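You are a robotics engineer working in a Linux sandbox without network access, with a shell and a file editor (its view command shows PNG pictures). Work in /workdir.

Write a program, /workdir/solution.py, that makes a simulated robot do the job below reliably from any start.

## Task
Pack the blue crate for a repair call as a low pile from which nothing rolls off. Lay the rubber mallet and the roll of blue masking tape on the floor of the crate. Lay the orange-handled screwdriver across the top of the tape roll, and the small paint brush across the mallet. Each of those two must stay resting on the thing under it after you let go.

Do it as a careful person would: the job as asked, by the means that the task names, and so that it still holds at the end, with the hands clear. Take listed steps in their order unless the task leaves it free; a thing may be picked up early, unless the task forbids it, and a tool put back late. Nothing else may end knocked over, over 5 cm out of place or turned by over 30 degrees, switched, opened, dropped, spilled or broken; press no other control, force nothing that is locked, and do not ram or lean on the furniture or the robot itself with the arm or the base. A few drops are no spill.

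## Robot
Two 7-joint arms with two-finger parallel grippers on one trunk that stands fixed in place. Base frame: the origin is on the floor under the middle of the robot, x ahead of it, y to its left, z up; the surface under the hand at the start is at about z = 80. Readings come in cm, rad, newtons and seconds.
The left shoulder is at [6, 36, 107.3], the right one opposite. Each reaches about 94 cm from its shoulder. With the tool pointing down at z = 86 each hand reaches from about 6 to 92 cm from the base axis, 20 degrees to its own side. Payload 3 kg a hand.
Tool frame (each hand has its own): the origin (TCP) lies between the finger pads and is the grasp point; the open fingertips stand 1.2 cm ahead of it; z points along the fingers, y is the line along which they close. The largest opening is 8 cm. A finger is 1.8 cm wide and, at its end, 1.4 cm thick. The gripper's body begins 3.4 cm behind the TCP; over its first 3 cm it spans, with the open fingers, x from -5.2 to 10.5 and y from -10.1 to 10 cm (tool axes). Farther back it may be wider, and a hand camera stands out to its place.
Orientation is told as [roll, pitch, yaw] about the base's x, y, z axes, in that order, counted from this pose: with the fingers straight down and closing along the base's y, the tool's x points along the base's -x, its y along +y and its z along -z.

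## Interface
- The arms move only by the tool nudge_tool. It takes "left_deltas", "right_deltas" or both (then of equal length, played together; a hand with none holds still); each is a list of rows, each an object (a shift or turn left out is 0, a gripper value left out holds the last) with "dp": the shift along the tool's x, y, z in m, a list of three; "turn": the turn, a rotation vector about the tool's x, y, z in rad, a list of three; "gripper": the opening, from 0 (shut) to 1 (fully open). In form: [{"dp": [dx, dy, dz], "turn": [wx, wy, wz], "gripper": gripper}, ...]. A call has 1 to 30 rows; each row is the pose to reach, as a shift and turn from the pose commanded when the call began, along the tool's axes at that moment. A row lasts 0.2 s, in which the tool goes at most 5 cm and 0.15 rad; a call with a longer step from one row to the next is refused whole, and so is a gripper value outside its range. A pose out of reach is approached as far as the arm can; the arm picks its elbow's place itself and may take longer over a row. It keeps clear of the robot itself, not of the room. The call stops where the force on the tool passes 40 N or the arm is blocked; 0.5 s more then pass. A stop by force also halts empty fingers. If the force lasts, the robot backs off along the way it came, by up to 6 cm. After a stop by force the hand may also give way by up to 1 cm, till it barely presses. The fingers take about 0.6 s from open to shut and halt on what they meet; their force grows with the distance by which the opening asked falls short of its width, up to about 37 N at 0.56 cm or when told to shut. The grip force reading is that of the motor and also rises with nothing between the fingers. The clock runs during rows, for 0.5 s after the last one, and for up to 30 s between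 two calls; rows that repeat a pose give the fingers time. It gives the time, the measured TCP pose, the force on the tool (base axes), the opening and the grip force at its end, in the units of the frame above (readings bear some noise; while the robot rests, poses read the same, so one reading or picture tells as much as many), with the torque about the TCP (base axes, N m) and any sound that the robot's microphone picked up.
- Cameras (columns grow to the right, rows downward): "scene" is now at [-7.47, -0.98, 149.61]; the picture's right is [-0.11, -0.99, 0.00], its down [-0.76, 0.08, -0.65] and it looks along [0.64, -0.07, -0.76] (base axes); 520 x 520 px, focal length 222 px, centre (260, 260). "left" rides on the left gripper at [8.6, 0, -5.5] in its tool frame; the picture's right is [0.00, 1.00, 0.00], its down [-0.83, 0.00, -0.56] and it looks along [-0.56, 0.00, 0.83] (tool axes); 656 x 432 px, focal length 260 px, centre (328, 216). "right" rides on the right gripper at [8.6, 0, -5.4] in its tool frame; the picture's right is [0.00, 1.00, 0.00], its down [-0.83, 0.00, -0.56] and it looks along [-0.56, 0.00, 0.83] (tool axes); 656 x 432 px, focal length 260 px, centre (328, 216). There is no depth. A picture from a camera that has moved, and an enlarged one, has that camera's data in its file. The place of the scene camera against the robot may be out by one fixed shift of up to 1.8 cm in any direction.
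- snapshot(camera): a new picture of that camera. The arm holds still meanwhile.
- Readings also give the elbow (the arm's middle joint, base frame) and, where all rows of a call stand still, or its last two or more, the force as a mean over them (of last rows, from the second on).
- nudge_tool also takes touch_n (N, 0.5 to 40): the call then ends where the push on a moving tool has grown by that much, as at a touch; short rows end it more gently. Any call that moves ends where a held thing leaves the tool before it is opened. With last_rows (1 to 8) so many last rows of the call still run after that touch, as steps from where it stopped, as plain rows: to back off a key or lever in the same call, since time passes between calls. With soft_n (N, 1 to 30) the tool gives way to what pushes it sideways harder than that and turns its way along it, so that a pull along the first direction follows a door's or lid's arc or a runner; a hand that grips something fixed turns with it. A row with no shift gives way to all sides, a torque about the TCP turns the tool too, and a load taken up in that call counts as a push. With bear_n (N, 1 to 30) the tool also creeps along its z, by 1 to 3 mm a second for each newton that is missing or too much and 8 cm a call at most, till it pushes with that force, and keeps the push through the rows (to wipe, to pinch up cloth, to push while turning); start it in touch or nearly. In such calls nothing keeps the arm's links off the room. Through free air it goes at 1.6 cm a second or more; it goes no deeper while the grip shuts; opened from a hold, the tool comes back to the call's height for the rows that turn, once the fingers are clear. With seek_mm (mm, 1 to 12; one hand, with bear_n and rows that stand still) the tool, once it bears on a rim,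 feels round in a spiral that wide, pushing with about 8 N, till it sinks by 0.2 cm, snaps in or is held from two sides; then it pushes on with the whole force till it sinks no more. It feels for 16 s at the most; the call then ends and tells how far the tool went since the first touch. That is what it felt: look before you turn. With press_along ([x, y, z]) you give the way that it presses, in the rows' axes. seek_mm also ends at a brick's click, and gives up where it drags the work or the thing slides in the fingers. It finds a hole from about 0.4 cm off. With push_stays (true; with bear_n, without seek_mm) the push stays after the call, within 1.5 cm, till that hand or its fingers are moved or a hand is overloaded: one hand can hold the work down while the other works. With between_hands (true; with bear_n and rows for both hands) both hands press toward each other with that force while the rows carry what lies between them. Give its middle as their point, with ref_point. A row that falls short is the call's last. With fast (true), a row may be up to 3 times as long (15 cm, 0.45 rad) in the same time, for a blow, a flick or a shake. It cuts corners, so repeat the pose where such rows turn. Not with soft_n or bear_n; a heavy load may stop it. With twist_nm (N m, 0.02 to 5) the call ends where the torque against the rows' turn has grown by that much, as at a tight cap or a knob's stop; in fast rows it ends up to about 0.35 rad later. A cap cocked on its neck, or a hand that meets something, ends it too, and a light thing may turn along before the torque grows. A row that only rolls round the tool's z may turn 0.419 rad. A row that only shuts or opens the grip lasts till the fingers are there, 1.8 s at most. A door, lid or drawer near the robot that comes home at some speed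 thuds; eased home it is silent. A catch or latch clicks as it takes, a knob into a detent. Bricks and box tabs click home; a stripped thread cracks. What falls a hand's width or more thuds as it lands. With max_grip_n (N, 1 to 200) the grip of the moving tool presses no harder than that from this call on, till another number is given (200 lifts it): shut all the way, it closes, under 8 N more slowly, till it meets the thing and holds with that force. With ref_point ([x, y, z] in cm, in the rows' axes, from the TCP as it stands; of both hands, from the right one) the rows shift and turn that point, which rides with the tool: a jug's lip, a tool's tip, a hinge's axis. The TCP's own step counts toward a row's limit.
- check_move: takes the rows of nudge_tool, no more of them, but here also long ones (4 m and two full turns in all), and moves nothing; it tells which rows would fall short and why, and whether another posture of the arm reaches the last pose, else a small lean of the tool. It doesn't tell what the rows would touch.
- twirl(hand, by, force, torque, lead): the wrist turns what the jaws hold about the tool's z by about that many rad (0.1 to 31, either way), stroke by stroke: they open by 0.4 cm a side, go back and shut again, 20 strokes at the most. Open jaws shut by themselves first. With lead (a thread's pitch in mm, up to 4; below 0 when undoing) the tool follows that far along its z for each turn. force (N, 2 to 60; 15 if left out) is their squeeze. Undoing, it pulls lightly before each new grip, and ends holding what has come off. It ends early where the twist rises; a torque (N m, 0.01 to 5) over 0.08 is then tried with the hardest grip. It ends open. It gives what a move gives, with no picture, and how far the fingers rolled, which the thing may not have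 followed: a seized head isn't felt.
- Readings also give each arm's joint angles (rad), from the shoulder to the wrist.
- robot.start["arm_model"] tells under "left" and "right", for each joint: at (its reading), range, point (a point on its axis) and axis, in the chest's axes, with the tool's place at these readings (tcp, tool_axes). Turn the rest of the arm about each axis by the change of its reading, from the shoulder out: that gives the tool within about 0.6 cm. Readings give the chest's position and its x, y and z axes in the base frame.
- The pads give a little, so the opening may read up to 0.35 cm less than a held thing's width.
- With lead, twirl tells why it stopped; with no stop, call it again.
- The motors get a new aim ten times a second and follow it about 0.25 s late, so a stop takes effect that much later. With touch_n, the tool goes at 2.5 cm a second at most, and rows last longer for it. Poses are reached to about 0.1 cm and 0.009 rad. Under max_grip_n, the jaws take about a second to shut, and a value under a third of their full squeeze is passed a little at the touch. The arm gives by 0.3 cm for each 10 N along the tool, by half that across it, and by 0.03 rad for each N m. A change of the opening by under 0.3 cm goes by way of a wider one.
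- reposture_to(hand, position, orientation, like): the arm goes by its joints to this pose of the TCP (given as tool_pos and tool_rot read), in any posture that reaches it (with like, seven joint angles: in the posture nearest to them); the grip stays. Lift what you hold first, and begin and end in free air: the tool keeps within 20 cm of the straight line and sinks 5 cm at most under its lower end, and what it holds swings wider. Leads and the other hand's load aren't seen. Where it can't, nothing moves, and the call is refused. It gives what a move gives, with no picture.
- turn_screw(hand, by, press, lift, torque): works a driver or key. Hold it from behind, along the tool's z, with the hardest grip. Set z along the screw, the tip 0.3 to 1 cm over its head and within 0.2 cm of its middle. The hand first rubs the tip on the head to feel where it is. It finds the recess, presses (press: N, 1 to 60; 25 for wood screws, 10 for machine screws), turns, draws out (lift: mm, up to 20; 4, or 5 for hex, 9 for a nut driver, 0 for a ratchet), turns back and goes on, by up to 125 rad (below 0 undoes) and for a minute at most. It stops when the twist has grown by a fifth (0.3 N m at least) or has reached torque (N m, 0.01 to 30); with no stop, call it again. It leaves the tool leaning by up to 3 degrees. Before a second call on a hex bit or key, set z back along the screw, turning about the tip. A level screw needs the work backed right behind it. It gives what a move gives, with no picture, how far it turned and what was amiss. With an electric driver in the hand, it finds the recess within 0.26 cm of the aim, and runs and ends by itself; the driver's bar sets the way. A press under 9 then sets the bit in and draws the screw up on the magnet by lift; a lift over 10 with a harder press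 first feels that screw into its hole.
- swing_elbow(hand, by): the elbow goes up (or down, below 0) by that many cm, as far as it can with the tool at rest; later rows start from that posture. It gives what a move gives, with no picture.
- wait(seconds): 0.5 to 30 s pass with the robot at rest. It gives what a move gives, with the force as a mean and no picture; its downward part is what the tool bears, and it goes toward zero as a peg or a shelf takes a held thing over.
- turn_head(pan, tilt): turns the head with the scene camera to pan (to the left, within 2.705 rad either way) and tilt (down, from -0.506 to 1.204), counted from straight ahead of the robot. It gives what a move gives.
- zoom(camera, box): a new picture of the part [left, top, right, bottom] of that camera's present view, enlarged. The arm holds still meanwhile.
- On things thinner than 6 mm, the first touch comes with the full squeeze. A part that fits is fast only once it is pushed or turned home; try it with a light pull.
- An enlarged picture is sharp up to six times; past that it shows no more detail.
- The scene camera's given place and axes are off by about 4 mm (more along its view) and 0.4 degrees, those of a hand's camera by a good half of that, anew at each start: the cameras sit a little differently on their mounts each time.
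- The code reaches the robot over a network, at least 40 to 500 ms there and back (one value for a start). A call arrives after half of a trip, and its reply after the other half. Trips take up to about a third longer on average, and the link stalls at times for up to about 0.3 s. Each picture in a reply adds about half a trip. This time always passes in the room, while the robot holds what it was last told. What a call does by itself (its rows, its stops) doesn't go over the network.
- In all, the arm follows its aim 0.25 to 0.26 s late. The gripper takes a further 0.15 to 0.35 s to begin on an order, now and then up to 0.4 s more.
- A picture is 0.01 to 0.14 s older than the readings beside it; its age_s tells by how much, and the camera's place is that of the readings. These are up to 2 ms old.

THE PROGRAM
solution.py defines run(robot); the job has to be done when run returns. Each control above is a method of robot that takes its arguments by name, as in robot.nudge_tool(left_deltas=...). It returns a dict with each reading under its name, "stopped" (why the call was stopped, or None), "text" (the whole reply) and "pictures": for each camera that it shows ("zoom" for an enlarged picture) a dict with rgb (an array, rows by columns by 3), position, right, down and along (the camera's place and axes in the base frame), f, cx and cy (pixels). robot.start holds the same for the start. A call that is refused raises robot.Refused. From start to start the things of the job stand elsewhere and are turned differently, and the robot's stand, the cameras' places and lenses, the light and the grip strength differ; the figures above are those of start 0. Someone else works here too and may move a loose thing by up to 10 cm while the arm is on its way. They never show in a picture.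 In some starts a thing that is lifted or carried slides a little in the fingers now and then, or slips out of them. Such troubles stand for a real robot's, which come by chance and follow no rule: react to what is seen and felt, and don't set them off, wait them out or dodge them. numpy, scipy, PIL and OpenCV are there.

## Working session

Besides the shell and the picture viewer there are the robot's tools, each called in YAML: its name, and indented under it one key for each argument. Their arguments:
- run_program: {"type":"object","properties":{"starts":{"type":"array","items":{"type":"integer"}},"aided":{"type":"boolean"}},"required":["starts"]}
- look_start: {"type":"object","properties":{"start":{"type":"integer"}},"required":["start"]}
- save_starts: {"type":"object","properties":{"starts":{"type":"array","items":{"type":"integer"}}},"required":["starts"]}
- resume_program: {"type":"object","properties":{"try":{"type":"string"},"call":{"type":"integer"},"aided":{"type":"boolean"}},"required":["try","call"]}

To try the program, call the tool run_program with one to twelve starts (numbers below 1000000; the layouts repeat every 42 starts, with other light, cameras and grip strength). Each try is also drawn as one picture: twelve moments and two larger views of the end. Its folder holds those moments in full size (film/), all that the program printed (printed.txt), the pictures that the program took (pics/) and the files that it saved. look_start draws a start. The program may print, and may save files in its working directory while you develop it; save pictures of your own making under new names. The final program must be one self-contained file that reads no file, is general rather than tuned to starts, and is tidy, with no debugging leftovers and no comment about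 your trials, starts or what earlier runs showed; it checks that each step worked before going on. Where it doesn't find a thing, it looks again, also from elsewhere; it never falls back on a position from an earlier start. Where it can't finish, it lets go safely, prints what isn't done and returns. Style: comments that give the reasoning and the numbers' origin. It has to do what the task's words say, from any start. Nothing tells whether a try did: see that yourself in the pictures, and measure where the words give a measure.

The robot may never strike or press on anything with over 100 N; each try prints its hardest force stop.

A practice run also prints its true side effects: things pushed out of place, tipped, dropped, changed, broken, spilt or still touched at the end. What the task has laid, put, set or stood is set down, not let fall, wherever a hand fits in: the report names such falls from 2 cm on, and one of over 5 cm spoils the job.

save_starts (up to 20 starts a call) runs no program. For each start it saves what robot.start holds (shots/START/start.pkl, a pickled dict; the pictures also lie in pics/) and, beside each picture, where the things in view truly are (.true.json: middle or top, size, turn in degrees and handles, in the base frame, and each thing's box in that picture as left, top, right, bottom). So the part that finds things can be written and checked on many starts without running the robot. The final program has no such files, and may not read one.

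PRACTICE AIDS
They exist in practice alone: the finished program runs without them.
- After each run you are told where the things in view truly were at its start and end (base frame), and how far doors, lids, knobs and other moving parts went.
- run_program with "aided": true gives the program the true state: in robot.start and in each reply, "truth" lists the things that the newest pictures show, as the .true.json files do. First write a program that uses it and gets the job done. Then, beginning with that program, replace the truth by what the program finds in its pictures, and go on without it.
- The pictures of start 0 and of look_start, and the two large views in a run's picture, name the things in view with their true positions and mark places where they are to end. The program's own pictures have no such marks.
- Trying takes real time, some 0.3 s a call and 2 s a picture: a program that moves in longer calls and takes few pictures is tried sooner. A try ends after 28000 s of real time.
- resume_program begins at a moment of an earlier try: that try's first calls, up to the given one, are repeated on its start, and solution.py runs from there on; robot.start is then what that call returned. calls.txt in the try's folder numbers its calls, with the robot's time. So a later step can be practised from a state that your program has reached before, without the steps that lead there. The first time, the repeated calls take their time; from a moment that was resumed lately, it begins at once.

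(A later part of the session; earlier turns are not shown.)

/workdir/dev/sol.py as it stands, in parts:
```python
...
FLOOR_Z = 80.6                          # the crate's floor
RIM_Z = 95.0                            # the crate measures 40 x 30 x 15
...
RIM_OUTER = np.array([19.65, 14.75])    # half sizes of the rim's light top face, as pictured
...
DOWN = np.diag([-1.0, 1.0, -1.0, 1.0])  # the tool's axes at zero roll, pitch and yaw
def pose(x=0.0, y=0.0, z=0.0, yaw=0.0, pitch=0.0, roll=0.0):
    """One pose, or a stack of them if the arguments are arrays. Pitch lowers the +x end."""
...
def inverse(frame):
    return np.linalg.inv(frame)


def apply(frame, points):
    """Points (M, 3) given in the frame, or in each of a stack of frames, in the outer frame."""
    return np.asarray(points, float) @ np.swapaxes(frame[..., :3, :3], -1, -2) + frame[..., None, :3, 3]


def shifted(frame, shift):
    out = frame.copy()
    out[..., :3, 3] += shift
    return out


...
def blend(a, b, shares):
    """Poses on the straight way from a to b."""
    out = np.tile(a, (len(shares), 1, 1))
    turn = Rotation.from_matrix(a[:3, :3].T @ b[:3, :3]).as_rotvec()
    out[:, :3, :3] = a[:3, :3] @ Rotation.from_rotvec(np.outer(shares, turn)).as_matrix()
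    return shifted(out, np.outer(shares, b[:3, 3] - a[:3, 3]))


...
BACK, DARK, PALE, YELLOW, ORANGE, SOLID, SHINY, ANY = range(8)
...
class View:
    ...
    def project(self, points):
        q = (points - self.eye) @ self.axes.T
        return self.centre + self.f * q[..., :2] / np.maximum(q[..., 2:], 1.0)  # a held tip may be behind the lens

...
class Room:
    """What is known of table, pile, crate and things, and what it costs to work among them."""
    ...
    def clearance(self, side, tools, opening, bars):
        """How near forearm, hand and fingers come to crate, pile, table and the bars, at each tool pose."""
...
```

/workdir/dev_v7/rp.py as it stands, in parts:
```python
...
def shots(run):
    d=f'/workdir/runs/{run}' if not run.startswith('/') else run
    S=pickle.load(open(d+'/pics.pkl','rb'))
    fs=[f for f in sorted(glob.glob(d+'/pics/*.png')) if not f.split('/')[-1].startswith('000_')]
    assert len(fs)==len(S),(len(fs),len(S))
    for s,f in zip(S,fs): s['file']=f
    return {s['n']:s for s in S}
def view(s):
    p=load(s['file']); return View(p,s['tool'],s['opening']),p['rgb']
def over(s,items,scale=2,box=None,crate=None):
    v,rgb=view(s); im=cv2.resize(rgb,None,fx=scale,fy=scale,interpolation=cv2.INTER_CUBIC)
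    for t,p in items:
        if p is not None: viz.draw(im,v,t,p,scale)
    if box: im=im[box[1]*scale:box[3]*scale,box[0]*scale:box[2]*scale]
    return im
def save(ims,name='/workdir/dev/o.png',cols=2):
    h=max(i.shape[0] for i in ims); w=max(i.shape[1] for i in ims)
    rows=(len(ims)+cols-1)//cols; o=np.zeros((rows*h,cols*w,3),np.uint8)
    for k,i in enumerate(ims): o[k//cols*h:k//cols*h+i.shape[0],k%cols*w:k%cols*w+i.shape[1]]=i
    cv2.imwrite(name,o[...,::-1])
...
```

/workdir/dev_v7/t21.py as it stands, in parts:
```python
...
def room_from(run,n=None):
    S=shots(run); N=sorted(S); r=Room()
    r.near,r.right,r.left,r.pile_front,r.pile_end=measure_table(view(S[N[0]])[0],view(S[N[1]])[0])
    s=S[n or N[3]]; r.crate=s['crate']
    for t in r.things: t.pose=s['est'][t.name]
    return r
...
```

View /workdir/runs/029_start46/film.png

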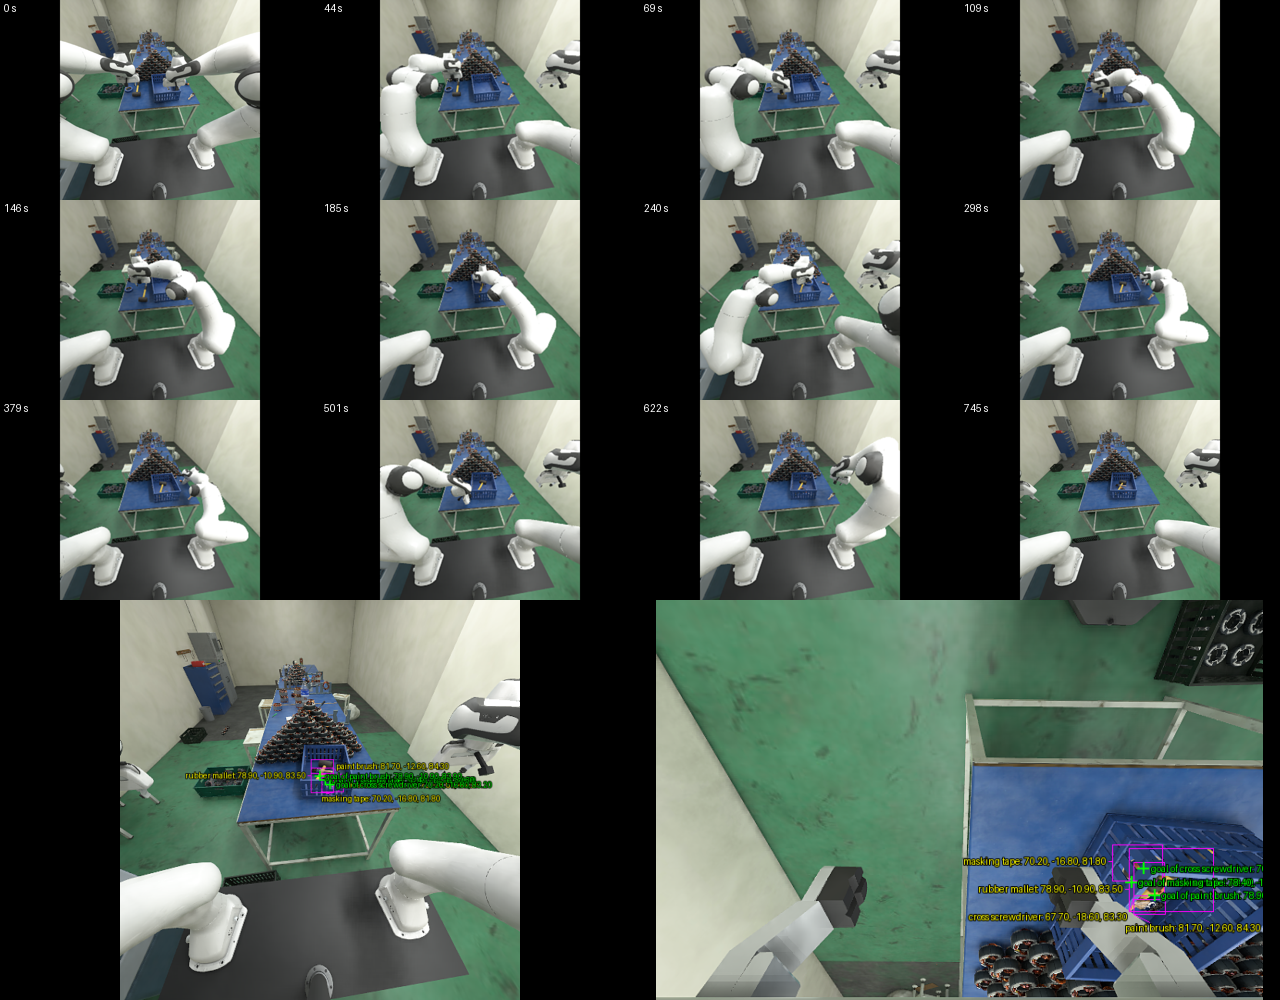

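```bash
cd /workdir; ls runs/029_start46/pics | tr '\n' ' ' | cut -c1-3000; ls runs/029_start46/film; sed -n 165,212p runs/029_start46/calls.txt | cut -c1-220; cat dev/t20.py dev/rp.py dev/mont.py
```

```text
000_left.json 000_left.png 000_right.json 000_right.png 000_scene.json 000_scene.png 003_left.json 003_left.png 007_right.json 007_right.png 011_right.json 011_right.png 017_left.json 017_left.png 021_left.json 021_left.png 027_left.json 027_left.png 030_left.json 030_left.png 034_left.json 034_left.png 043_left.json 043_left.png 049_right.json 049_right.png 053_right.json 053_right.png 059_right.json 059_right.png 064_right.json 064_right.png 068_right.json 068_right.png 072_right.json 072_right.png 076_right.json 076_right.png 082_right.json 082_right.png 086_right.json 086_right.png 089_right.json 089_right.png 098_right.json 098_right.png 100_right.json 100_right.png 106_left.json 106_left.png 110_left.json 110_left.png 115_left.json 115_left.png 118_left.json 118_left.png 121_left.json 121_left.png 129_left.json 129_left.png 131_left.json 131_left.png 138_right.json 138_right.png 141_right.json 141_right.png 147_right.json 147_right.png 151_right.json 151_right.png 155_right.json 155_right.png 158_right.json 158_right.png 166_right.json 166_right.png 168_right.json 168_right.png 173_right.json 173_right.png 176_right.json 176_right.png 182_right.json 182_right.png 185_right.json 185_right.png 187_right.json 187_right.png 190_right.json 190_right.png 199_right.json 199_right.png 202_right.json 202_right.png 208_left.json 208_left.png 211_left.json 211_left.png 219_left.json 219_left.png 221_left.json 221_left.png 224_left.json 224_left.png 227_left.json 227_left.png 235_left.json 235_left.png 237_left.json 237_left.png 243_right.json 243_right.png 250_right.json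 250_right.png 253_right.json 253_right.png 256_right.json 256_right.png 261_right.json 261_right.png 264_right.json 264_right.png 267_right.json 267_right.png 274_right.json 274_right.png 276_right.json 276_right.png 280_right.json 280_right.png 283_right.json 283_right.png 288_right.json 288_right.png 290_right.json 290_right.png 292_right.json 292_right.png 294_right.json 294_right.png 299_right.json 299_right.png 306_right.json 306_right.png 309_right.json 309_right.png 313_right.json 313_right.png 318_right.json 318_right.png 320_right.json 320_right.png 323_right.json 323_right.png 326_right.json 326_right.png 332_right.json 332_right.png 334_right.json 334_right.png 336_right.json 336_right.png 338_right.json 338_right.png 
00_0s.png
01_44s.png
02_69s.png
03_109s.png
04_146s.png
05_185s.png
06_240s.png
07_298s.png
08_379s.png
09_501s.png
10_622s.png
11_745s.png
165 428.5 s nudge_tool
166 430.7 s nudge_tool
167 431.1 s snapshot
168 439.1 s nudge_tool
169 446.1 s nudge_tool
170 447.5 s nudge_tool
171 449.4 s nudge_tool
172 449.9 s snapshot
173 451.3 s nudge_tool
174 457.4 s nudge_tool
175 457.8 s snapshot
176 460.1 s nudge_tool
177 464.4 s nudge_tool
178 470.1 s nudge_tool
179 472.5 s nudge_tool
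180 475.4 s nudge_tool
181 477.4 s nudge_tool
182 477.8 s snapshot
183 481.4 s nudge_tool
184 481.9 s snapshot
185 488.8 s nudge_tool
186 490.6 s nudge_tool
187 491.1 s snapshot
188 492.5 s nudge_tool
189 498.6 s nudge_tool
190 499.1 s snapshot
191 501.4 s nudge_tool
192 505.7 s nudge_tool
193 511.5 s nudge_tool
194 513.8 s nudge_tool
195 516.8 s nudge_tool
196 518.5 s nudge_tool
197 519.0 s snapshot
198 524.0 s nudge_tool
199 524.5 s snapshot
200 529.0 s nudge_tool
201 536.2 s nudge_tool
202 539.9 s nudge_tool
203 541.6 s nudge_tool
204 542.1 s snapshot
205 543.5 s nudge_tool
206 548.3 s nudge_tool
207 550.6 s nudge_tool
208 552.5 s nudge_tool
209 557.5 s nudge_tool
210 557.9 s snapshot
211 564.7 s nudge_tool
212 566.3 s nudge_tool
from rp import *
import sys
S=shots(sys.argv[1]); r=Room()
ims=[over(S[int(n)],[(t,S[int(n)]['est'][t.name]) for t in r.things],scale=1) for n in sys.argv[2:]]
save(ims)
# replay helpers: pictures of a run with their logged state
import pickle,glob,numpy as np,cv2,sys
sys.path.insert(0,'/workdir/dev')
from util import load
from sol import *
import viz
def shots(run):
    d=f'/workdir/runs/{run}' if not run.startswith('/') else run
    S=pickle.load(open(d+'/pics.pkl','rb'))
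    fs=[f for f in sorted(glob.glob(d+'/pics/*.png')) if not f.split('/')[-1].startswith('000_')]
    assert len(fs)==len(S),(len(fs),len(S))
    for s,f in zip(S,fs): s['file']=f
    return {s['n']:s for s in S}
def view(s):
    p=load(s['file']); return View(p,s['tool'],s['opening']),p['rgb']
def over(s,items,scale=2,box=None,crate=None):
    v,rgb=view(s); im=cv2.resize(rgb,None,fx=scale,fy=scale,interpolation=cv2.INTER_CUBIC)
    for t,p in items:
        if p is not None: viz.draw(im,v,t,p,scale)
    if box: im=im[box[1]*scale:box[3]*scale,box[0]*scale:box[2]*scale]
    return im
def save(ims,name='/workdir/dev/o.png',cols=2):
    h=max(i.shape[0] for i in ims); w=max(i.shape[1] for i in ims)
    rows=(len(ims)+cols-1)//cols; o=np.zeros((rows*h,cols*w,3),np.uint8)
    for k,i in enumerate(ims): o[k//cols*h:k//cols*h+i.shape[0],k%cols*w:k%cols*w+i.shape[1]]=i
    cv2.imwrite(name,o[...,::-1])
def tp(thing,t,z=None,pitch=None):
    P=thing.lying(*t['centre'][:2],np.radians(t['yaw']),FLOOR_Z if z is None else z)
    return P
import sys,numpy as np
from PIL import Image, ImageDraw
def mont(files,out,cols,crop=None,scale=1.0,labels=None):
    ims=[]
    for k,f in enumerate(files):
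        im=Image.open(f).convert('RGB') if isinstance(f,str) else Image.fromarray(f)
        if crop: im=im.crop(crop)
        im=im.resize((int(im.width*scale),int(im.height*scale)),Image.LANCZOS)
        ImageDraw.Draw(im).text((3,3),labels[k] if labels else (f[-30:] if isinstance(f,str) else str(k)),fill=(255,255,0))
        ims.append(im)
    w=max(i.width for i in ims);h=max(i.height for i in ims)
    rows=(len(ims)+cols-1)//cols
    M=Image.new('RGB',(w*cols,h*rows))
    for k,im in enumerate(ims): M.paste(im,((k%cols)*w,(k//cols)*h))
    M.save(out)
```

```bash
cd /workdir/dev; cat > t26.py <<'E'
# old (green) and new (red) crate rim over pictures: RUN n_old n_new n...
from rp import *
S=shots(sys.argv[1]); r=Room(); ks=sorted(S)
old,new=(S[int(a)]['crate'] for a in sys.argv[2:4])
ims=[]
for n in sys.argv[4:]:
    s=S[int(n)]; v,rgb=view(s); im=np.ascontiguousarray(rgb.copy())
    for c,col in((old,(0,255,0)),(new,(255,0,0))):
        P=np.array([(-1,-1),(1,-1),(1,1),(-1,1),(-1,-1)])*RIM_OUTER
        P=np.concatenate([np.linspace(a,b,40) for a,b in zip(P,P[1:])])
        for q in v.project(apply(c,np.c_[P,np.full(len(P),RIM_Z-FLOOR_Z)])): cv2.circle(im,tuple(int(x) for x in q),1,col,-1)
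    cv2.putText(im,n,(5,20),0,0.7,(255,255,0),2); ims.append(cv2.resize(im,None,fx=.75,fy=.75,interpolation=cv2.INTER_AREA))
save(ims,cols=3)
E
PYTHONPATH=.:$PYTHONPATH python t26.py 029_start46 167 213 167 172 175 182 184 187 190 199 204
```

```text
(no output)
```

View /workdir/dev/o.png

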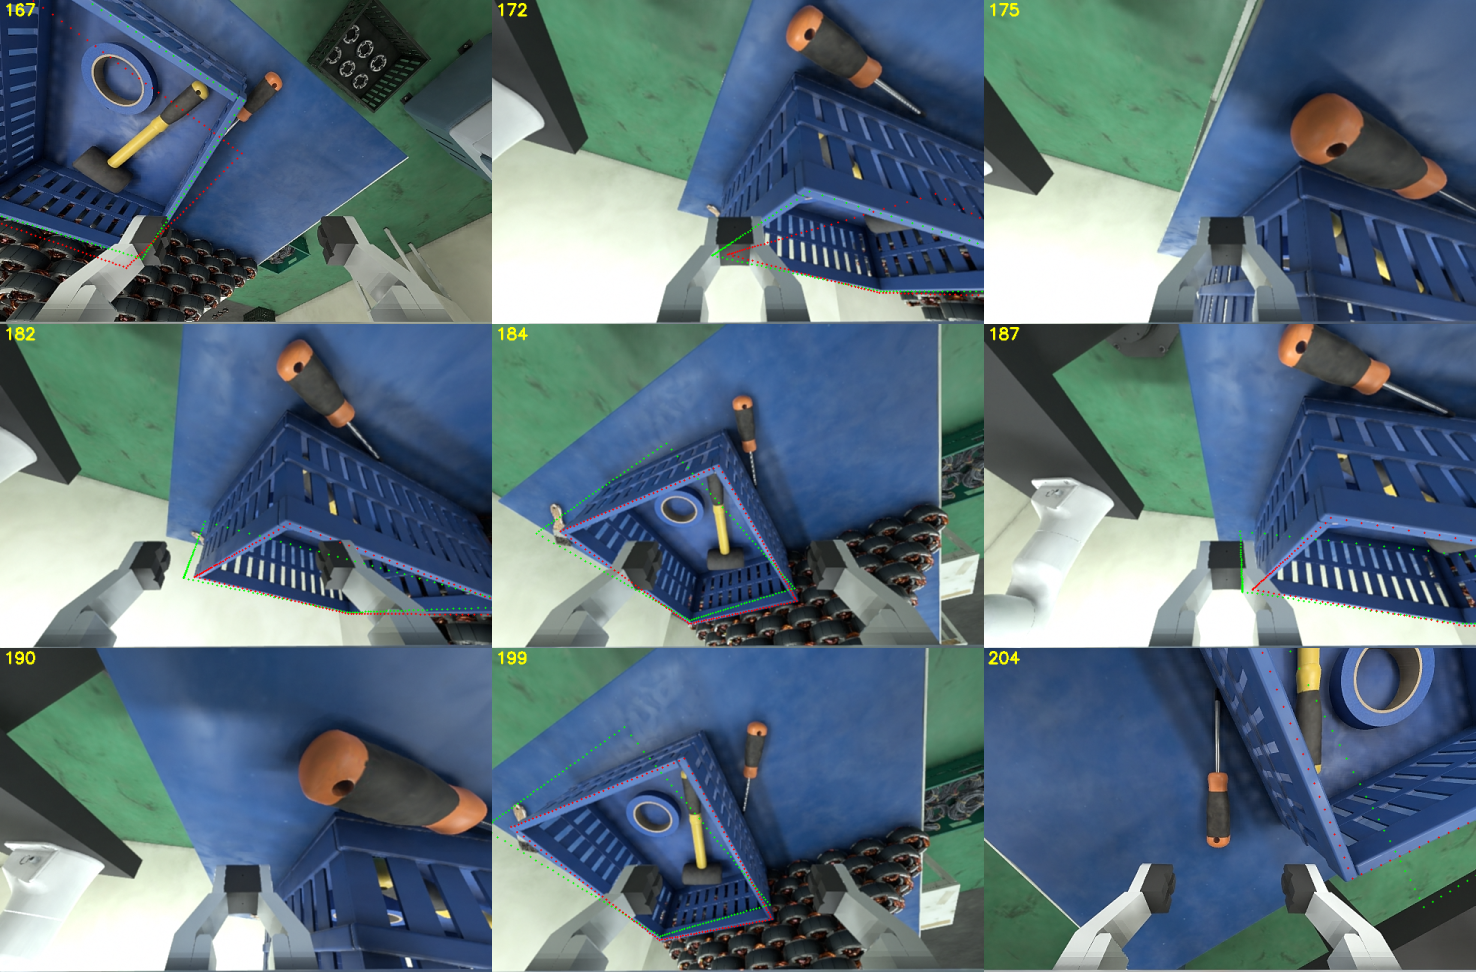

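```bash
cd /workdir/dev; cat t21.py | head -20; cat > x1.py <<'E'
from rp import *
from t21 import room_from
r=room_from('029_start46',172)
a=pose(49.59,-1.88,81.94,*np.radians([-66.1,-19,-7.7]))@DOWN; b=shifted(a,(7.43,6.0,0))
print(r.crate[:2,3],r.clearance(1,blend(a,b,np.linspace(0,1,11)),0.0,[]).round(1))
E
PYTHONPATH=.:$PYTHONPATH python x1.py; PYTHONPATH=.:$PYTHONPATH python t26.py 029_start53 13 33 13 16 21 26 30 33
```

```text
from rp import *
import sys

def room_from(run,n=None):
    S=shots(run); N=sorted(S); r=Room()
    r.near,r.right,r.left,r.pile_front,r.pile_end=measure_table(view(S[N[0]])[0],view(S[N[1]])[0])
    s=S[n or N[3]]; r.crate=s['crate']
    for t in r.things: t.pose=s['est'][t.name]
    return r
if __name__=='__main__':
    r=room_from('026_start23',82); print(r.near,r.right,r.left,r.pile_front,r.pile_end)
    t=r.screwdriver; t.pose=t.lying(96,-20.2,np.radians(-60))
    yaw,toward,lean=combos(around(24),around(32),np.linspace(0,1.1,23))
    H=pose(yaw=toward,pitch=-lean)@pose(yaw=yaw-toward)@DOWN
    tip=np.c_[np.clip(-H[:,2,:2]/0.2,-1,1)*[0.9,1.4],np.full(len(H),1.2)]
    H[:,:3,3]=-np.einsum('nij,nj->ni',H[:,:3,:3],tip)
    for s,z in((-9,1.2),(-7,1.3),(-4.5,1.3),(-1,1),(3,0)):
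        spot=apply(t.pose,[(s,0,z)])[0]; T=shifted(H,spot)
        sp,b,tw=posture(-1,T)[:3]; sph=posture(-1,hover_over(T))[0]
        free=r.clearance(-1,T,np.zeros(len(T)),r.others(t))
[ 74.48581619 -16.17954928] [ 0.8  0.3 -0.5 -0.4  0.1  0.2  0.2  0.8  1.4  1.9  2.5]
```

View /workdir/dev/o.png

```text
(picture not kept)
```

```bash
cd /workdir; for s in 45 50 48 43; do echo == $s; cut -c1-200 runs/029_start$s/log.txt | grep -v -e ' below' | grep -B7 -A4 SETBACK; done
```

```text
== 45
[9 14s]  see tape True q0.99/1.00 n9 (55.40,33.67,81.30 y162.6 p1.4 r-0.3) 
[9 14s]  see screwdriver True q0.58/1.00 n9 (86.13,-40.52,81.32 y-23.8 p2.2 r-0.0) 
[9 14s]  see brush True q0.77/1.00 n9 (66.46,-48.45,80.61 y-64.5 p-0.6 r0.2) 
[9 14s] ADVANCE [[-0.07, -0.463], [0.225, 0.281]]
[10 37s] PICK mallet left c1.9 o5.0 tilt13 (80.00,18.39,82.41 y4.8 p-10.9 r6.6) at [7.5 0.  0.3] stop None
[14 47s]  see mallet True q0.72/0.60 n1 (72.24,17.78,82.08 y4.3 p-2.5 r-0.2) 
[17 54s]  see mallet False q0.44/0.49 n1 (72.21,17.91,82.12 y3.8 p-3.9 r0.2) 
[17 54s] SETBACK the mallet is not where it was
[19 60s] FIND mallet
[23 69s]  crate (67.38,-10.19,80.60 y162.2 p-0.0 r0.0) 
[51 132s]  see mallet True q0.55/1.00 n66 (71.37,14.17,87.36 y16.9 p15.8 r-15.6) 
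[51 132s] ADVANCE [[-0.052, -0.478], [-0.052, -0.096]]
[52 138s] PICK mallet left c2.3 o5.0 tilt6 (77.12,16.01,85.95 y19.8 p5.9 r-1.9) at [6.2 0.  0.3] stop None
[56 146s]  see mallet True q0.65/0.85 n1 (72.84,17.27,85.87 y6.8 p14.6 r-0.7) 
[56 146s] SETBACK the mallet lies elsewhere now
[56 146s] ADVANCE [[0.3, -0.073], [-0.234, -0.33]]
[56 146s] PICK mallet left c1.8 o5.0 tilt7 (80.12,18.15,84.26 y7.1 p-2.5 r6.1) at [7.5 0.  0.3] stop None
[59 151s]  see mallet True q0.71/0.64 n1 (72.62,17.68,85.87 y4.7 p14.2 r-0.1) 
[62 157s]  see mallet True q0.62/0.54 n1 (72.23,17.87,82.32 y4.1 p-2.0 r-0.6) 
[62 157s] SETBACK the mallet lies elsewhere now
[64 162s] ADVANCE [[0.349, -0.141], [-0.234, -0.33]]
[64 162s] PICK mallet left c2.0 o5.0 tilt14 (79.70,18.41,82.88 y4.2 p-12.3 r6.2) at [ 7.5 -0.   0.3] stop None
[67 166s]  see mallet True q0.71/0.59 n1 (72.22,17.78,82.09 y4.2 p-2.4 r-0.3) 
[70 173s]  see mallet True q0.49/0.51 n1 (72.34,17.92,82.12 y4.0 p-2.9 r-0.1) 
--
[114 257s]  see tape True q0.95/1.00 n1 (58.78,-10.11,81.88 y-115.7 p-1.1 r0.1) 
[114 257s] ADVANCE [[0.703, 0.014], [-0.234, -0.33]]
[115 262s] STRAIGHTEN left [0.122, -0.735, -0.602, 2.447, -0.393, 1.351, -0.262]
[116 264s]   -> [-0.522, -0.592, -0.089, 2.466, -0.047, 1.264, -0.586]
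[116 264s] PICK screwdriver right c1.9 o5.8 tilt8 (81.56,-38.53,81.91 y156.5 p-6.7 r-4.6) at [-5.   0.   0.4] stop None
[119 271s]  see screwdriver True q0.80/0.73 n1 (86.47,-40.35,81.31 y-23.6 p3.2 r0.0) 
[122 278s]  see screwdriver True q0.86/0.64 n1 (82.15,-47.56,81.25 y-25.4 p1.7 r-0.5) 
[122 278s] SETBACK the screwdriver lies elsewhere now
[124 283s] ADVANCE [[-0.522, -0.089], [0.003, -0.126]]
[124 283s] PICK screwdriver right c0.7 o5.8 tilt6 (77.65,-45.42,81.80 y154.6 p-6.3 r0.5) at [-5.   0.   0.4] stop None
[127 285s]  see screwdriver True q0.74/0.75 n1 (81.97,-47.68,81.33 y-26.9 p3.2 r-0.1) 
[130 292s]  see screwdriver True q0.83/0.74 n1 (82.05,-47.77,81.30 y-27.1 p2.6 r-0.0) 
== 50
[15 43s]  see mallet True q0.69/0.51 n1 (66.60,20.13,82.06 y-179.9 p-1.2 r-0.2) 
[18 50s]  gripped 2.28 (-7.51,-0.02,-0.66 y-0.1 p-3.2 r-0.3)
[20 52s]  held mallet (-7.14,-0.13,-2.45 y0.4 p-16.9 r-0.4) open2.26 
[20 52s]  carry z 92 92 104 104 104 104 104 104 104 104 104 104 104 104 104 104 104 104 104 104 104 104 104 104 104 104 104 104 104 104 104 104 104 104 104 104 104 104 104 104 turn98 (78.19,-17.37,104
[23 63s]  held mallet (-7.08,-0.12,-2.64 y0.4 p-18.3 r-0.4) open2.26 
[27 73s]  held mallet (-7.03,-0.13,-2.76 y0.3 p-19.2 r-0.4) open2.26 
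[28 75s]    stop  [78.23, -17.26, 85.49] [1.2, 0.2, -2.8]
[28 75s] SETBACK the mallet did not come down where it should
[30 77s]  held mallet (-7.03,-0.14,-2.77 y0.3 p-19.1 r-0.3) open2.26 
[30 77s]  carry z 100 101 101 101 101 101 101 101 101 101 101 101 101 101 101 101 101 101 101 101 101 101 101 101 101 101 101 101 101 101 101 101 101 101 101 101 101 101 101 101 101 turn90 (62.56,18.4
[33 88s]  held mallet (-7.07,-0.08,-2.67 y-0.0 p-18.1 r-0.2) open2.26 
[36 95s]  held mallet (-7.06,-0.12,-2.70 y0.1 p-18.2 r-0.3) open2.26 
--
[52 135s]  see mallet True q0.68/0.51 n1 (70.97,19.56,83.73 y-173.1 p6.6 r-1.1) 
[55 142s]  gripped 2.29 (-7.53,0.14,-0.69 y-0.1 p-3.3 r0.4)
[57 144s]  held mallet (-7.02,-0.16,-2.85 y0.7 p-19.8 r0.2) open2.29 
[57 144s]  carry z 94 94 101 102 102 102 102 102 102 102 102 102 102 102 102 102 102 102 102 102 102 102 102 102 102 102 102 102 102 102 102 102 102 102 102 turn133 (76.11,-18.71,102.32 y-40.3 p16.4 r
[60 153s]  held mallet (-6.95,-0.18,-3.02 y0.7 p-21.1 r0.2) open2.29 
[64 163s]  held mallet (-6.96,-0.17,-3.00 y0.6 p-20.8 r0.2) open2.29 
[65 165s]    stop  [76.2, -18.62, 85.01] [0.6, 0.5, -4.8]
[65 165s] SETBACK the mallet did not come down where it should
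[67 167s]  held mallet (-6.82,-0.19,-3.29 y0.5 p-23.1 r0.3) open2.29 
[67 167s]  carry z 100 100 turn2 (75.91,-17.17,99.73 y-39.9 p19.6 r-0.5)
[69 169s]  held mallet (-6.80,-0.15,-3.34 y0.5 p-23.3 r0.3) open2.29 
[72 176s]  held mallet (-6.81,-0.15,-3.30 y0.2 p-23.0 r0.4) open2.29 
--
[81 192s]  crate (73.62,-11.39,80.60 y119.2 p-0.0 r0.0) 
[81 192s]  see mallet True q0.65/0.92 n1 (69.14,-12.29,83.97 y-36.8 p4.6 r2.6) 
[83 194s]  crate (73.73,-11.28,80.60 y119.2 p-0.0 r0.0) 
[83 194s] ADVANCE [[-0.161, -0.389], [0.267, 0.096]]
[83 194s] PICK mallet right c2.6 o5.0 tilt15 (74.10,-16.02,83.77 y-36.3 p14.9 r2.6) at [6.2 0.  0.3] stop None
[86 202s]  see mallet True q0.71/0.84 n1 (69.52,-12.01,83.90 y-39.1 p5.5 r-0.6) 
[89 209s]  see mallet True q0.65/0.53 n1 (69.38,-11.81,82.67 y-39.3 p-1.2 r-0.4) 
[89 209s] SETBACK the mallet lies elsewhere now
[91 214s] ADVANCE [[-0.161, -0.389], [0.225, 0.002]]
[91 214s] PICK mallet right c2.0 o5.0 tilt9 (74.17,-15.73,83.10 y-39.4 p9.2 r-0.4) at [6.2 0.  0.3] stop None
[94 218s]  see mallet True q0.74/0.82 n1 (69.55,-12.03,82.67 y-39.5 p-0.2 r-0.2) 
[97 225s]  see mallet True q0.70/0.52 n1 (69.38,-11.85,82.64 y-39.4 p-1.6 r-0.3) 
--
[118 268s] PICK tape left c0.4 o4.4 tilt1 (67.38,27.46,81.60 y-172.9 p0.8 r0.0) at [0.  4.7 0.3] stop None
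[121 276s]  see tape True q1.00/1.00 n1 (66.72,31.93,81.32 y95.1 p-0.6 r0.4) 
[124 283s]  see tape True q1.00/0.86 n1 (66.77,31.95,81.34 y87.1 p-0.5 r0.4) 
[127 290s]  gripped 1.8 (-0.00,-4.66,-0.34 y-0.3 p-0.3 r0.0)
[129 292s]  held tape (-0.01,-4.65,-0.32 y-0.4 p-1.6 r-0.3) open1.8 
[129 292s]  carry z 86 86 94 99 99 99 99 99 99 99 99 turn8 (68.81,-9.97,99.11 y-165.1 p1.6 r0.3)
[130 294s]    stop stopped in row 8 (left hand): the held thing left the tool; the commanded pose is now the measured one [67.82, 19.79, 96.32] [-0.6, 0.8, 0.6]
[130 294s] SETBACK the tape slipped out of the fingers
[132 297s] FIND tape
[136 308s]  crate (73.79,-11.18,80.60 y119.2 p-0.0 r0.0) 
[136 308s]  see tape True q0.97/1.00 n7 (68.17,23.33,81.24 y-9.0 p-0.3 r0.1) 
[136 308s] ADVANCE [[-0.129, -0.421], [0.237, 0.134]]
== 48
[63 176s] PICK brush right c2.3 o6.1 tilt0 (80.05,-47.71,81.46 y-23.4 p0.1 r-0.2) at [2.5 0.  0.9] stop (75.00,-44.50,80.60 y-143.4 p-0.0 r0.0)
[66 183s]  see brush True q0.86/1.00 n1 (82.01,-48.74,80.61 y156.5 p-0.1 r0.0) 
[69 191s]  see brush True q0.85/1.00 n1 (81.95,-48.69,80.59 y156.5 p-1.2 r-0.0) 
[72 198s]  gripped 3.51 (2.52,-0.07,-0.77 y179.9 p0.1 r-0.2)
[74 200s]  held brush (2.43,-0.20,-0.91 y-179.7 p-1.8 r0.1) open3.51 
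[74 200s]  carry z 86 86 86 86 86 86 86 86 86 86 86 turn60 (72.90,-45.80,86.43 y36.3 p-1.8 r0.1)
[75 204s]    stop stopped in row 10 (right hand): the held thing left the tool; the commanded pose is now the measured one [72.93, -45.85, 86.38] [-0.4, 0.5, 0.0]
[75 204s] SETBACK the brush slipped out of the fingers
[77 209s] FIND brush
[80 215s]  crate (68.60,-13.02,80.60 y97.0 p-0.0 r0.0) 
[80 215s]  see brush True q0.85/1.00 n8 (78.43,-45.98,80.61 y-158.0 p0.0 r0.3) 
[80 215s] ADVANCE [[0.113, -0.592], [0.194, 0.175]]
--
[87 249s]  see screwdriver True q0.94/0.65 n1 (97.05,-43.95,81.31 y76.8 p2.4 r-0.0) 
[89 255s]    stop  [95.15, -51.63, 84.84] [0.0, -1.1, 0.1]
[90 258s]  ended (91.87,-50.96,84.28 y-177.8 p30.8 r12.0)
[97 279s]  see screwdriver True q0.68/1.00 n1 (95.85,-43.94,81.31 y77.3 p2.0 r0.0) 
[97 279s] ADVANCE [[0.113, -0.592], [-0.117, 0.077]]
[97 279s] STROKE screwdriver right c21.0 (95.08,-50.96,84.35 y0.0 p-41.3 r0.0) (91.26,-50.03,84.34 y0.0 p-28.9 r0.0)
[100 297s]  see screwdriver True q0.73/0.36 n1 (96.26,-43.87,81.29 y78.0 p2.5 r0.0) 
[100 297s] SETBACK there is less room for the hand at the screwdriver than it seemed
[102 304s]  crate (68.66,-13.11,80.60 y97.0 p-0.0 r0.0) 
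[102 304s] ADVANCE [[0.113, -0.592], [0.003, 0.372]]
[102 304s] STROKE screwdriver right c24.3 (95.34,-51.78,84.72 y-170.7 p43.5 r16.6) (91.60,-51.07,84.65 y-176.0 p30.8 r12.3)
[106 330s]  see screwdriver True q0.91/0.75 n1 (95.90,-43.63,81.30 y76.4 p2.3 r-0.1) 
== 43
[86 209s]  see tape True q0.95/1.00 n1 (66.08,-10.90,81.96 y-3.0 p0.3 r-0.1) 
[86 209s] ADVANCE [[0.73, -0.087], [-0.168, -0.382]]
[87 214s] STRAIGHTEN left [0.147, -0.745, -0.625, 2.443, -0.414, 1.358, -0.253]
[88 217s]   -> [-0.522, -0.588, -0.098, 2.463, -0.049, 1.265, -0.586]
[88 217s] PICK screwdriver right c1.4 o5.8 tilt15 (74.30,-52.52,81.98 y32.8 p14.0 r-4.6) at [-5.   0.   0.4] stop None
[91 223s]  see screwdriver True q0.82/1.00 n1 (78.42,-49.64,81.27 y33.5 p2.4 r-0.0) 
[94 231s]  see screwdriver True q0.49/0.88 n1 (76.31,-49.18,81.24 y-140.4 p2.1 r-0.3) 
[94 231s] SETBACK the screwdriver lies elsewhere now
[96 236s] ADVANCE [[-0.522, -0.098], [0.019, -0.274]]
[96 236s] PICK screwdriver right c0.9 o5.8 tilt7 (80.15,-46.01,81.82 y39.6 p-6.7 r0.3) at [-5.   0.   0.4] stop None
[99 240s]  see screwdriver True q0.82/1.00 n1 (84.36,-43.11,81.25 y34.6 p2.7 r-0.1) 
[99 240s] SETBACK the screwdriver lies elsewhere now
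[99 240s] ADVANCE [[-0.522, -0.098], [-0.07, -0.113]]
[99 240s] PICK screwdriver right c1.8 o5.8 tilt7 (80.26,-45.93,81.88 y34.6 p7.2 r-0.1) at [-5.   0.   0.4] stop None
[102 244s]  see screwdriver True q0.79/1.00 n1 (84.36,-43.13,81.28 y34.6 p2.4 r-0.0) 
[105 252s]  see screwdriver True q0.82/1.00 n1 (84.25,-43.16,81.28 y34.7 p2.8 r0.0) 
```

```bash
cd /workdir/dev; cut -c1-250 ../runs/029_start50/log.txt | head -75; cat viz.py; cat > t27.py <<'E'
# picture + class image: RUN n...
from rp import *
S=shots(sys.argv[1]); r=Room(); ims=[]
COL=np.array([(0,0,160),(0,0,0),(230,220,200),(255,255,0),(255,100,0)],float)
for n in sys.argv[2:]:
    s=S[int(n)]; v,rgb=view(s)
    a=over(s,[(t,s['est'][t.name] if s['thing']!=t.name else s['tool']@inverse(s['held'])) for t in r.things],scale=1)
    c=v.classes; w=np.stack([c[BACK],c[DARK],c[PALE]*(1-c[YELLOW]-c[ORANGE]).clip(0),c[YELLOW],c[ORANGE]],-1); b=(w@COL/w.sum(-1,keepdims=True).clip(.01)).clip(0,255).astype(np.uint8)
    cv2.putText(a,n,(5,20),0,0.7,(255,255,0),2); ims+=[a,b]
save(ims,cols=2)
E
PYTHONPATH=.:$PYTHONPATH python t27.py 029_start45 14 17 70
```

```text
[9 14s]  see mallet True q0.78/1.00 n9 (66.96,20.09,82.17 y-178.9 p-0.5 r0.1) 
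[9 14s]  see tape True q0.97/1.00 n9 (66.81,32.12,81.30 y97.1 p0.0 r-0.8) 
[9 14s]  see screwdriver True q0.61/1.00 n9 (75.53,-42.49,81.33 y-20.5 p2.1 r-0.1) 
[9 14s]  see brush True q0.74/1.00 n9 (51.93,-47.84,80.61 y-70.2 p0.0 r-0.1) 
[9 14s] ADVANCE [[-0.161, -0.389], [0.248, 0.265]]
[9 14s] PICK mallet right c3.7 o5.0 tilt3 (59.47,19.95,82.54 y-178.9 p2.9 r0.1) at [7.5 0.  0.3] stop None
[12 36s]  see mallet True q0.79/0.72 n1 (66.53,20.11,82.10 y-179.9 p-0.1 r-0.2) 
[15 43s]  see mallet True q0.69/0.51 n1 (66.60,20.13,82.06 y-179.9 p-1.2 r-0.2) 
[18 50s]  gripped 2.28 (-7.51,-0.02,-0.66 y-0.1 p-3.2 r-0.3)
[20 52s]  held mallet (-7.14,-0.13,-2.45 y0.4 p-16.9 r-0.4) open2.26 
[20 52s]  carry z 92 92 104 104 104 104 104 104 104 104 104 104 104 104 104 104 104 104 104 104 104 104 104 104 104 104 104 104 104 104 104 104 104 104 104 104 104 104 104 104 turn98 (78.19,-17.37,104.41 y-82.5 p13.5 r0.3)
[23 63s]  held mallet (-7.08,-0.12,-2.64 y0.4 p-18.3 r-0.4) open2.26 
[27 73s]  held mallet (-7.03,-0.13,-2.76 y0.3 p-19.2 r-0.4) open2.26 
[28 75s]    stop  [78.23, -17.26, 85.49] [1.2, 0.2, -2.8]
[28 75s] SETBACK the mallet did not come down where it should
[30 77s]  held mallet (-7.03,-0.14,-2.77 y0.3 p-19.1 r-0.3) open2.26 
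[30 77s]  carry z 100 101 101 101 101 101 101 101 101 101 101 101 101 101 101 101 101 101 101 101 101 101 101 101 101 101 101 101 101 101 101 101 101 101 101 101 101 101 101 101 101 turn90 (62.56,18.43,100.55 y-172.8 p15.6 r0.3)
[33 88s]  held mallet (-7.07,-0.08,-2.67 y-0.0 p-18.1 r-0.2) open2.26 
[36 95s]  held mallet (-7.06,-0.12,-2.70 y0.1 p-18.2 r-0.3) open2.26 
[37 98s]    stop  [62.61, 18.42, 84.85] [-0.1, -0.7, -3.1]
[38 99s]    stop  [62.62, 18.42, 84.84] [0.3, -0.3, -2.7]
[38 99s]  down (70.00,19.50,82.10 y-172.6 p-3.4 r-0.0) dz1.93
[43 107s]  see mallet True q0.72/0.78 n1 (70.98,19.65,83.88 y-172.2 p7.6 r-0.4) 
[45 113s]  crate (73.55,-11.67,80.60 y119.2 p-0.0 r0.0) 
[45 113s] ADVANCE [[-0.161, -0.389], [0.265, 0.098]]
[45 113s] PICK mallet right c3.5 o5.0 tilt11 (63.58,18.64,83.18 y-172.3 p11.1 r-0.4) at [7.5 0.  0.3] stop None
[49 128s]  see mallet True q0.73/0.78 n1 (70.96,19.69,83.82 y-172.2 p7.4 r-0.5) 
[52 135s]  see mallet True q0.68/0.51 n1 (70.97,19.56,83.73 y-173.1 p6.6 r-1.1) 
[55 142s]  gripped 2.29 (-7.53,0.14,-0.69 y-0.1 p-3.3 r0.4)
[57 144s]  held mallet (-7.02,-0.16,-2.85 y0.7 p-19.8 r0.2) open2.29 
[57 144s]  carry z 94 94 101 102 102 102 102 102 102 102 102 102 102 102 102 102 102 102 102 102 102 102 102 102 102 102 102 102 102 102 102 102 102 102 102 turn133 (76.11,-18.71,102.32 y-40.3 p16.4 r-0.4)
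[60 153s]  held mallet (-6.95,-0.18,-3.02 y0.7 p-21.1 r0.2) open2.29 
[64 163s]  held mallet (-6.96,-0.17,-3.00 y0.6 p-20.8 r0.2) open2.29 
[65 165s]    stop  [76.2, -18.62, 85.01] [0.6, 0.5, -4.8]
[65 165s] SETBACK the mallet did not come down where it should
[67 167s]  held mallet (-6.82,-0.19,-3.29 y0.5 p-23.1 r0.3) open2.29 
[67 167s]  carry z 100 100 turn2 (75.91,-17.17,99.73 y-39.9 p19.6 r-0.5)
[69 169s]  held mallet (-6.80,-0.15,-3.34 y0.5 p-23.3 r0.3) open2.29 
[72 176s]  held mallet (-6.81,-0.15,-3.30 y0.2 p-23.0 r0.4) open2.29 
[73 179s]    stop  [75.95, -17.09, 85.17] [0.8, -1.1, -4.5]
[74 180s]    stop  [75.96, -17.07, 85.15] [0.6, 0.4, -4.2]
[74 180s]  down (70.00,-12.50,82.70 y-39.3 p-3.4 r0.0) dz1.61
[81 192s]  crate (73.62,-11.39,80.60 y119.2 p-0.0 r0.0) 
[81 192s]  see mallet True q0.65/0.92 n1 (69.14,-12.29,83.97 y-36.8 p4.6 r2.6) 
[83 194s]  crate (73.73,-11.28,80.60 y119.2 p-0.0 r0.0) 
[83 194s] ADVANCE [[-0.161, -0.389], [0.267, 0.096]]
[83 194s] PICK mallet right c2.6 o5.0 tilt15 (74.10,-16.02,83.77 y-36.3 p14.9 r2.6) at [6.2 0.  0.3] stop None
[86 202s]  see mallet True q0.71/0.84 n1 (69.52,-12.01,83.90 y-39.1 p5.5 r-0.6) 
[89 209s]  see mallet True q0.65/0.53 n1 (69.38,-11.81,82.67 y-39.3 p-1.2 r-0.4) 
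[89 209s] SETBACK the mallet lies elsewhere now
[91 214s] ADVANCE [[-0.161, -0.389], [0.225, 0.002]]
[91 214s] PICK mallet right c2.0 o5.0 tilt9 (74.17,-15.73,83.10 y-39.4 p9.2 r-0.4) at [6.2 0.  0.3] stop None
[94 218s]  see mallet True q0.74/0.82 n1 (69.55,-12.03,82.67 y-39.5 p-0.2 r-0.2) 
[97 225s]  see mallet True q0.70/0.52 n1 (69.38,-11.85,82.64 y-39.4 p-1.6 r-0.3) 
[100 231s]  gripped 2.27 (-5.98,0.03,-1.45 y-0.1 p-10.3 r0.1)
[102 234s]  held mallet (-5.88,-0.14,-1.87 y0.1 p-14.0 r0.0) open2.27 
[102 234s]  carry z 101 101 101 101 101 101 101 101 turn43 (78.40,-15.72,100.91 y-82.1 p10.5 r-0.1)
[104 237s]  held mallet (-5.88,-0.15,-1.90 y0.0 p-14.1 r0.1) open2.27 
[108 246s]  held mallet (-5.87,-0.15,-1.96 y0.0 p-14.3 r0.1) open2.27 
[110 251s]    stop  [78.36, -15.64, 83.4] [-0.3, 0.0, -4.7]
[110 251s]  down (77.42,-9.67,82.70 y-81.9 p-3.4 r-0.0) dz-0.12
[117 263s]  crate (73.75,-11.21,80.60 y119.5 p-0.0 r0.0) 
[117 263s]  see mallet True q0.70/0.92 n1 (77.38,-9.47,82.75 y-81.3 p-1.6 r0.1) 
[117 263s] ADVANCE [[-0.161, -0.389], [0.272, 0.105]]
[118 268s] PICK tape left c0.4 o4.4 tilt1 (67.38,27.46,81.60 y-172.9 p0.8 r0.0) at [0.  4.7 0.3] stop None
[121 276s]  see tape True q1.00/1.00 n1 (66.72,31.93,81.32 y95.1 p-0.6 r0.4) 
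[124 283s]  see tape True q1.00/0.86 n1 (66.77,31.95,81.34 y87.1 p-0.5 r0.4) 
[127 290s]  gripped 1.8 (-0.00,-4.66,-0.34 y-0.3 p-0.3 r0.0)
[129 292s]  held tape (-0.01,-4.65,-0.32 y-0.4 p-1.6 r-0.3) open1.8 
[129 292s]  carry z 86 86 94 99 99 99 99 99 99 99 99 turn8 (68.81,-9.97,99.11 y-165.1 p1.6 r0.3)
[130 294s]    stop stopped in row 8 (left hand): the held thing left the tool; the commanded pose is now the measured one [67.82, 19.79, 96.32] [-0.6, 0.8, 0.6]
[130 294s] SETBACK the tape slipped out of the fingers
[132 297s] FIND tape
[136 308s]  crate (73.79,-11.18,80.60 y119.2 p-0.0 r0.0) 
[136 308s]  see tape True q0.97/1.00 n7 (68.17,23.33,81.24 y-9.0 p-0.3 r0.1) 
import numpy as np,cv2
import sol
def draw(img,view,thing,where,scale=1):
    o=sol.outline_in(view,thing,where); uv=(view.project(sol.apply(where,o.points))+0.5)*scale-0.5
    for u,v in uv:
        if abs(u)<5000 and abs(v)<5000: cv2.circle(img,(int(round(u)),int(round(v))),1,(255,0,0),-1)
def drawcrate(img,view,c):
    for e in(sol.RIM_OUTER,sol.RIM_INNER):
        P=[(x,s*e[1],14.4) for s in(-1,1) for x in np.arange(-e[0],e[0],1.)]+[(s*e[0],y,14.4) for s in(-1,1) for y in np.arange(-e[1],e[1],1.)]
        for u,v in view.project(sol.apply(c,P)):
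            if abs(u)<5000 and abs(v)<5000: cv2.circle(img,(int(round(u)),int(round(v))),1,(255,255,0),-1)
def top(room,tools=(),extra=(),S=4):
    im=np.full((130*S//1,90*S,3),255,np.uint8)
    f=lambda p:(int((p[0]-35)*S),int((60-p[1])*S))
    cv2.rectangle(im,f((room.near,room.left)),f((130,room.right)),(200,220,255),-1)
    cv2.rectangle(im,f((room.pile_front,room.left)),f((130,room.pile_end)),(120,120,120),-1)
    cv2.polylines(im,[np.array([f(p) for p in sol.apply(room.crate,[(20,15,0),(-20,15,0),(-20,-15,0),(20,-15,0)])])],True,(0,0,200),3)
    for t,p,c in [(t,t.pose,(200,100,0)) for t in room.things]+[(t,p,(0,160,0)) for t,p in extra]:
        for a,b,r,_ in sol.bars_at(t.bars,p): cv2.line(im,f(a),f(b),c,max(1,int(2*r*S)))
    for s in(1,-1):
        for R in(80,90): cv2.circle(im,f((6,36*s)),R*S,(180,180,180),1)
    for T in tools:
        for p in sol.apply(T,np.r_[sol.HAND[:,:3],sol.finger_points(4.0)]): cv2.circle(im,f(p),1,(255,0,0),-1)
    return im
```

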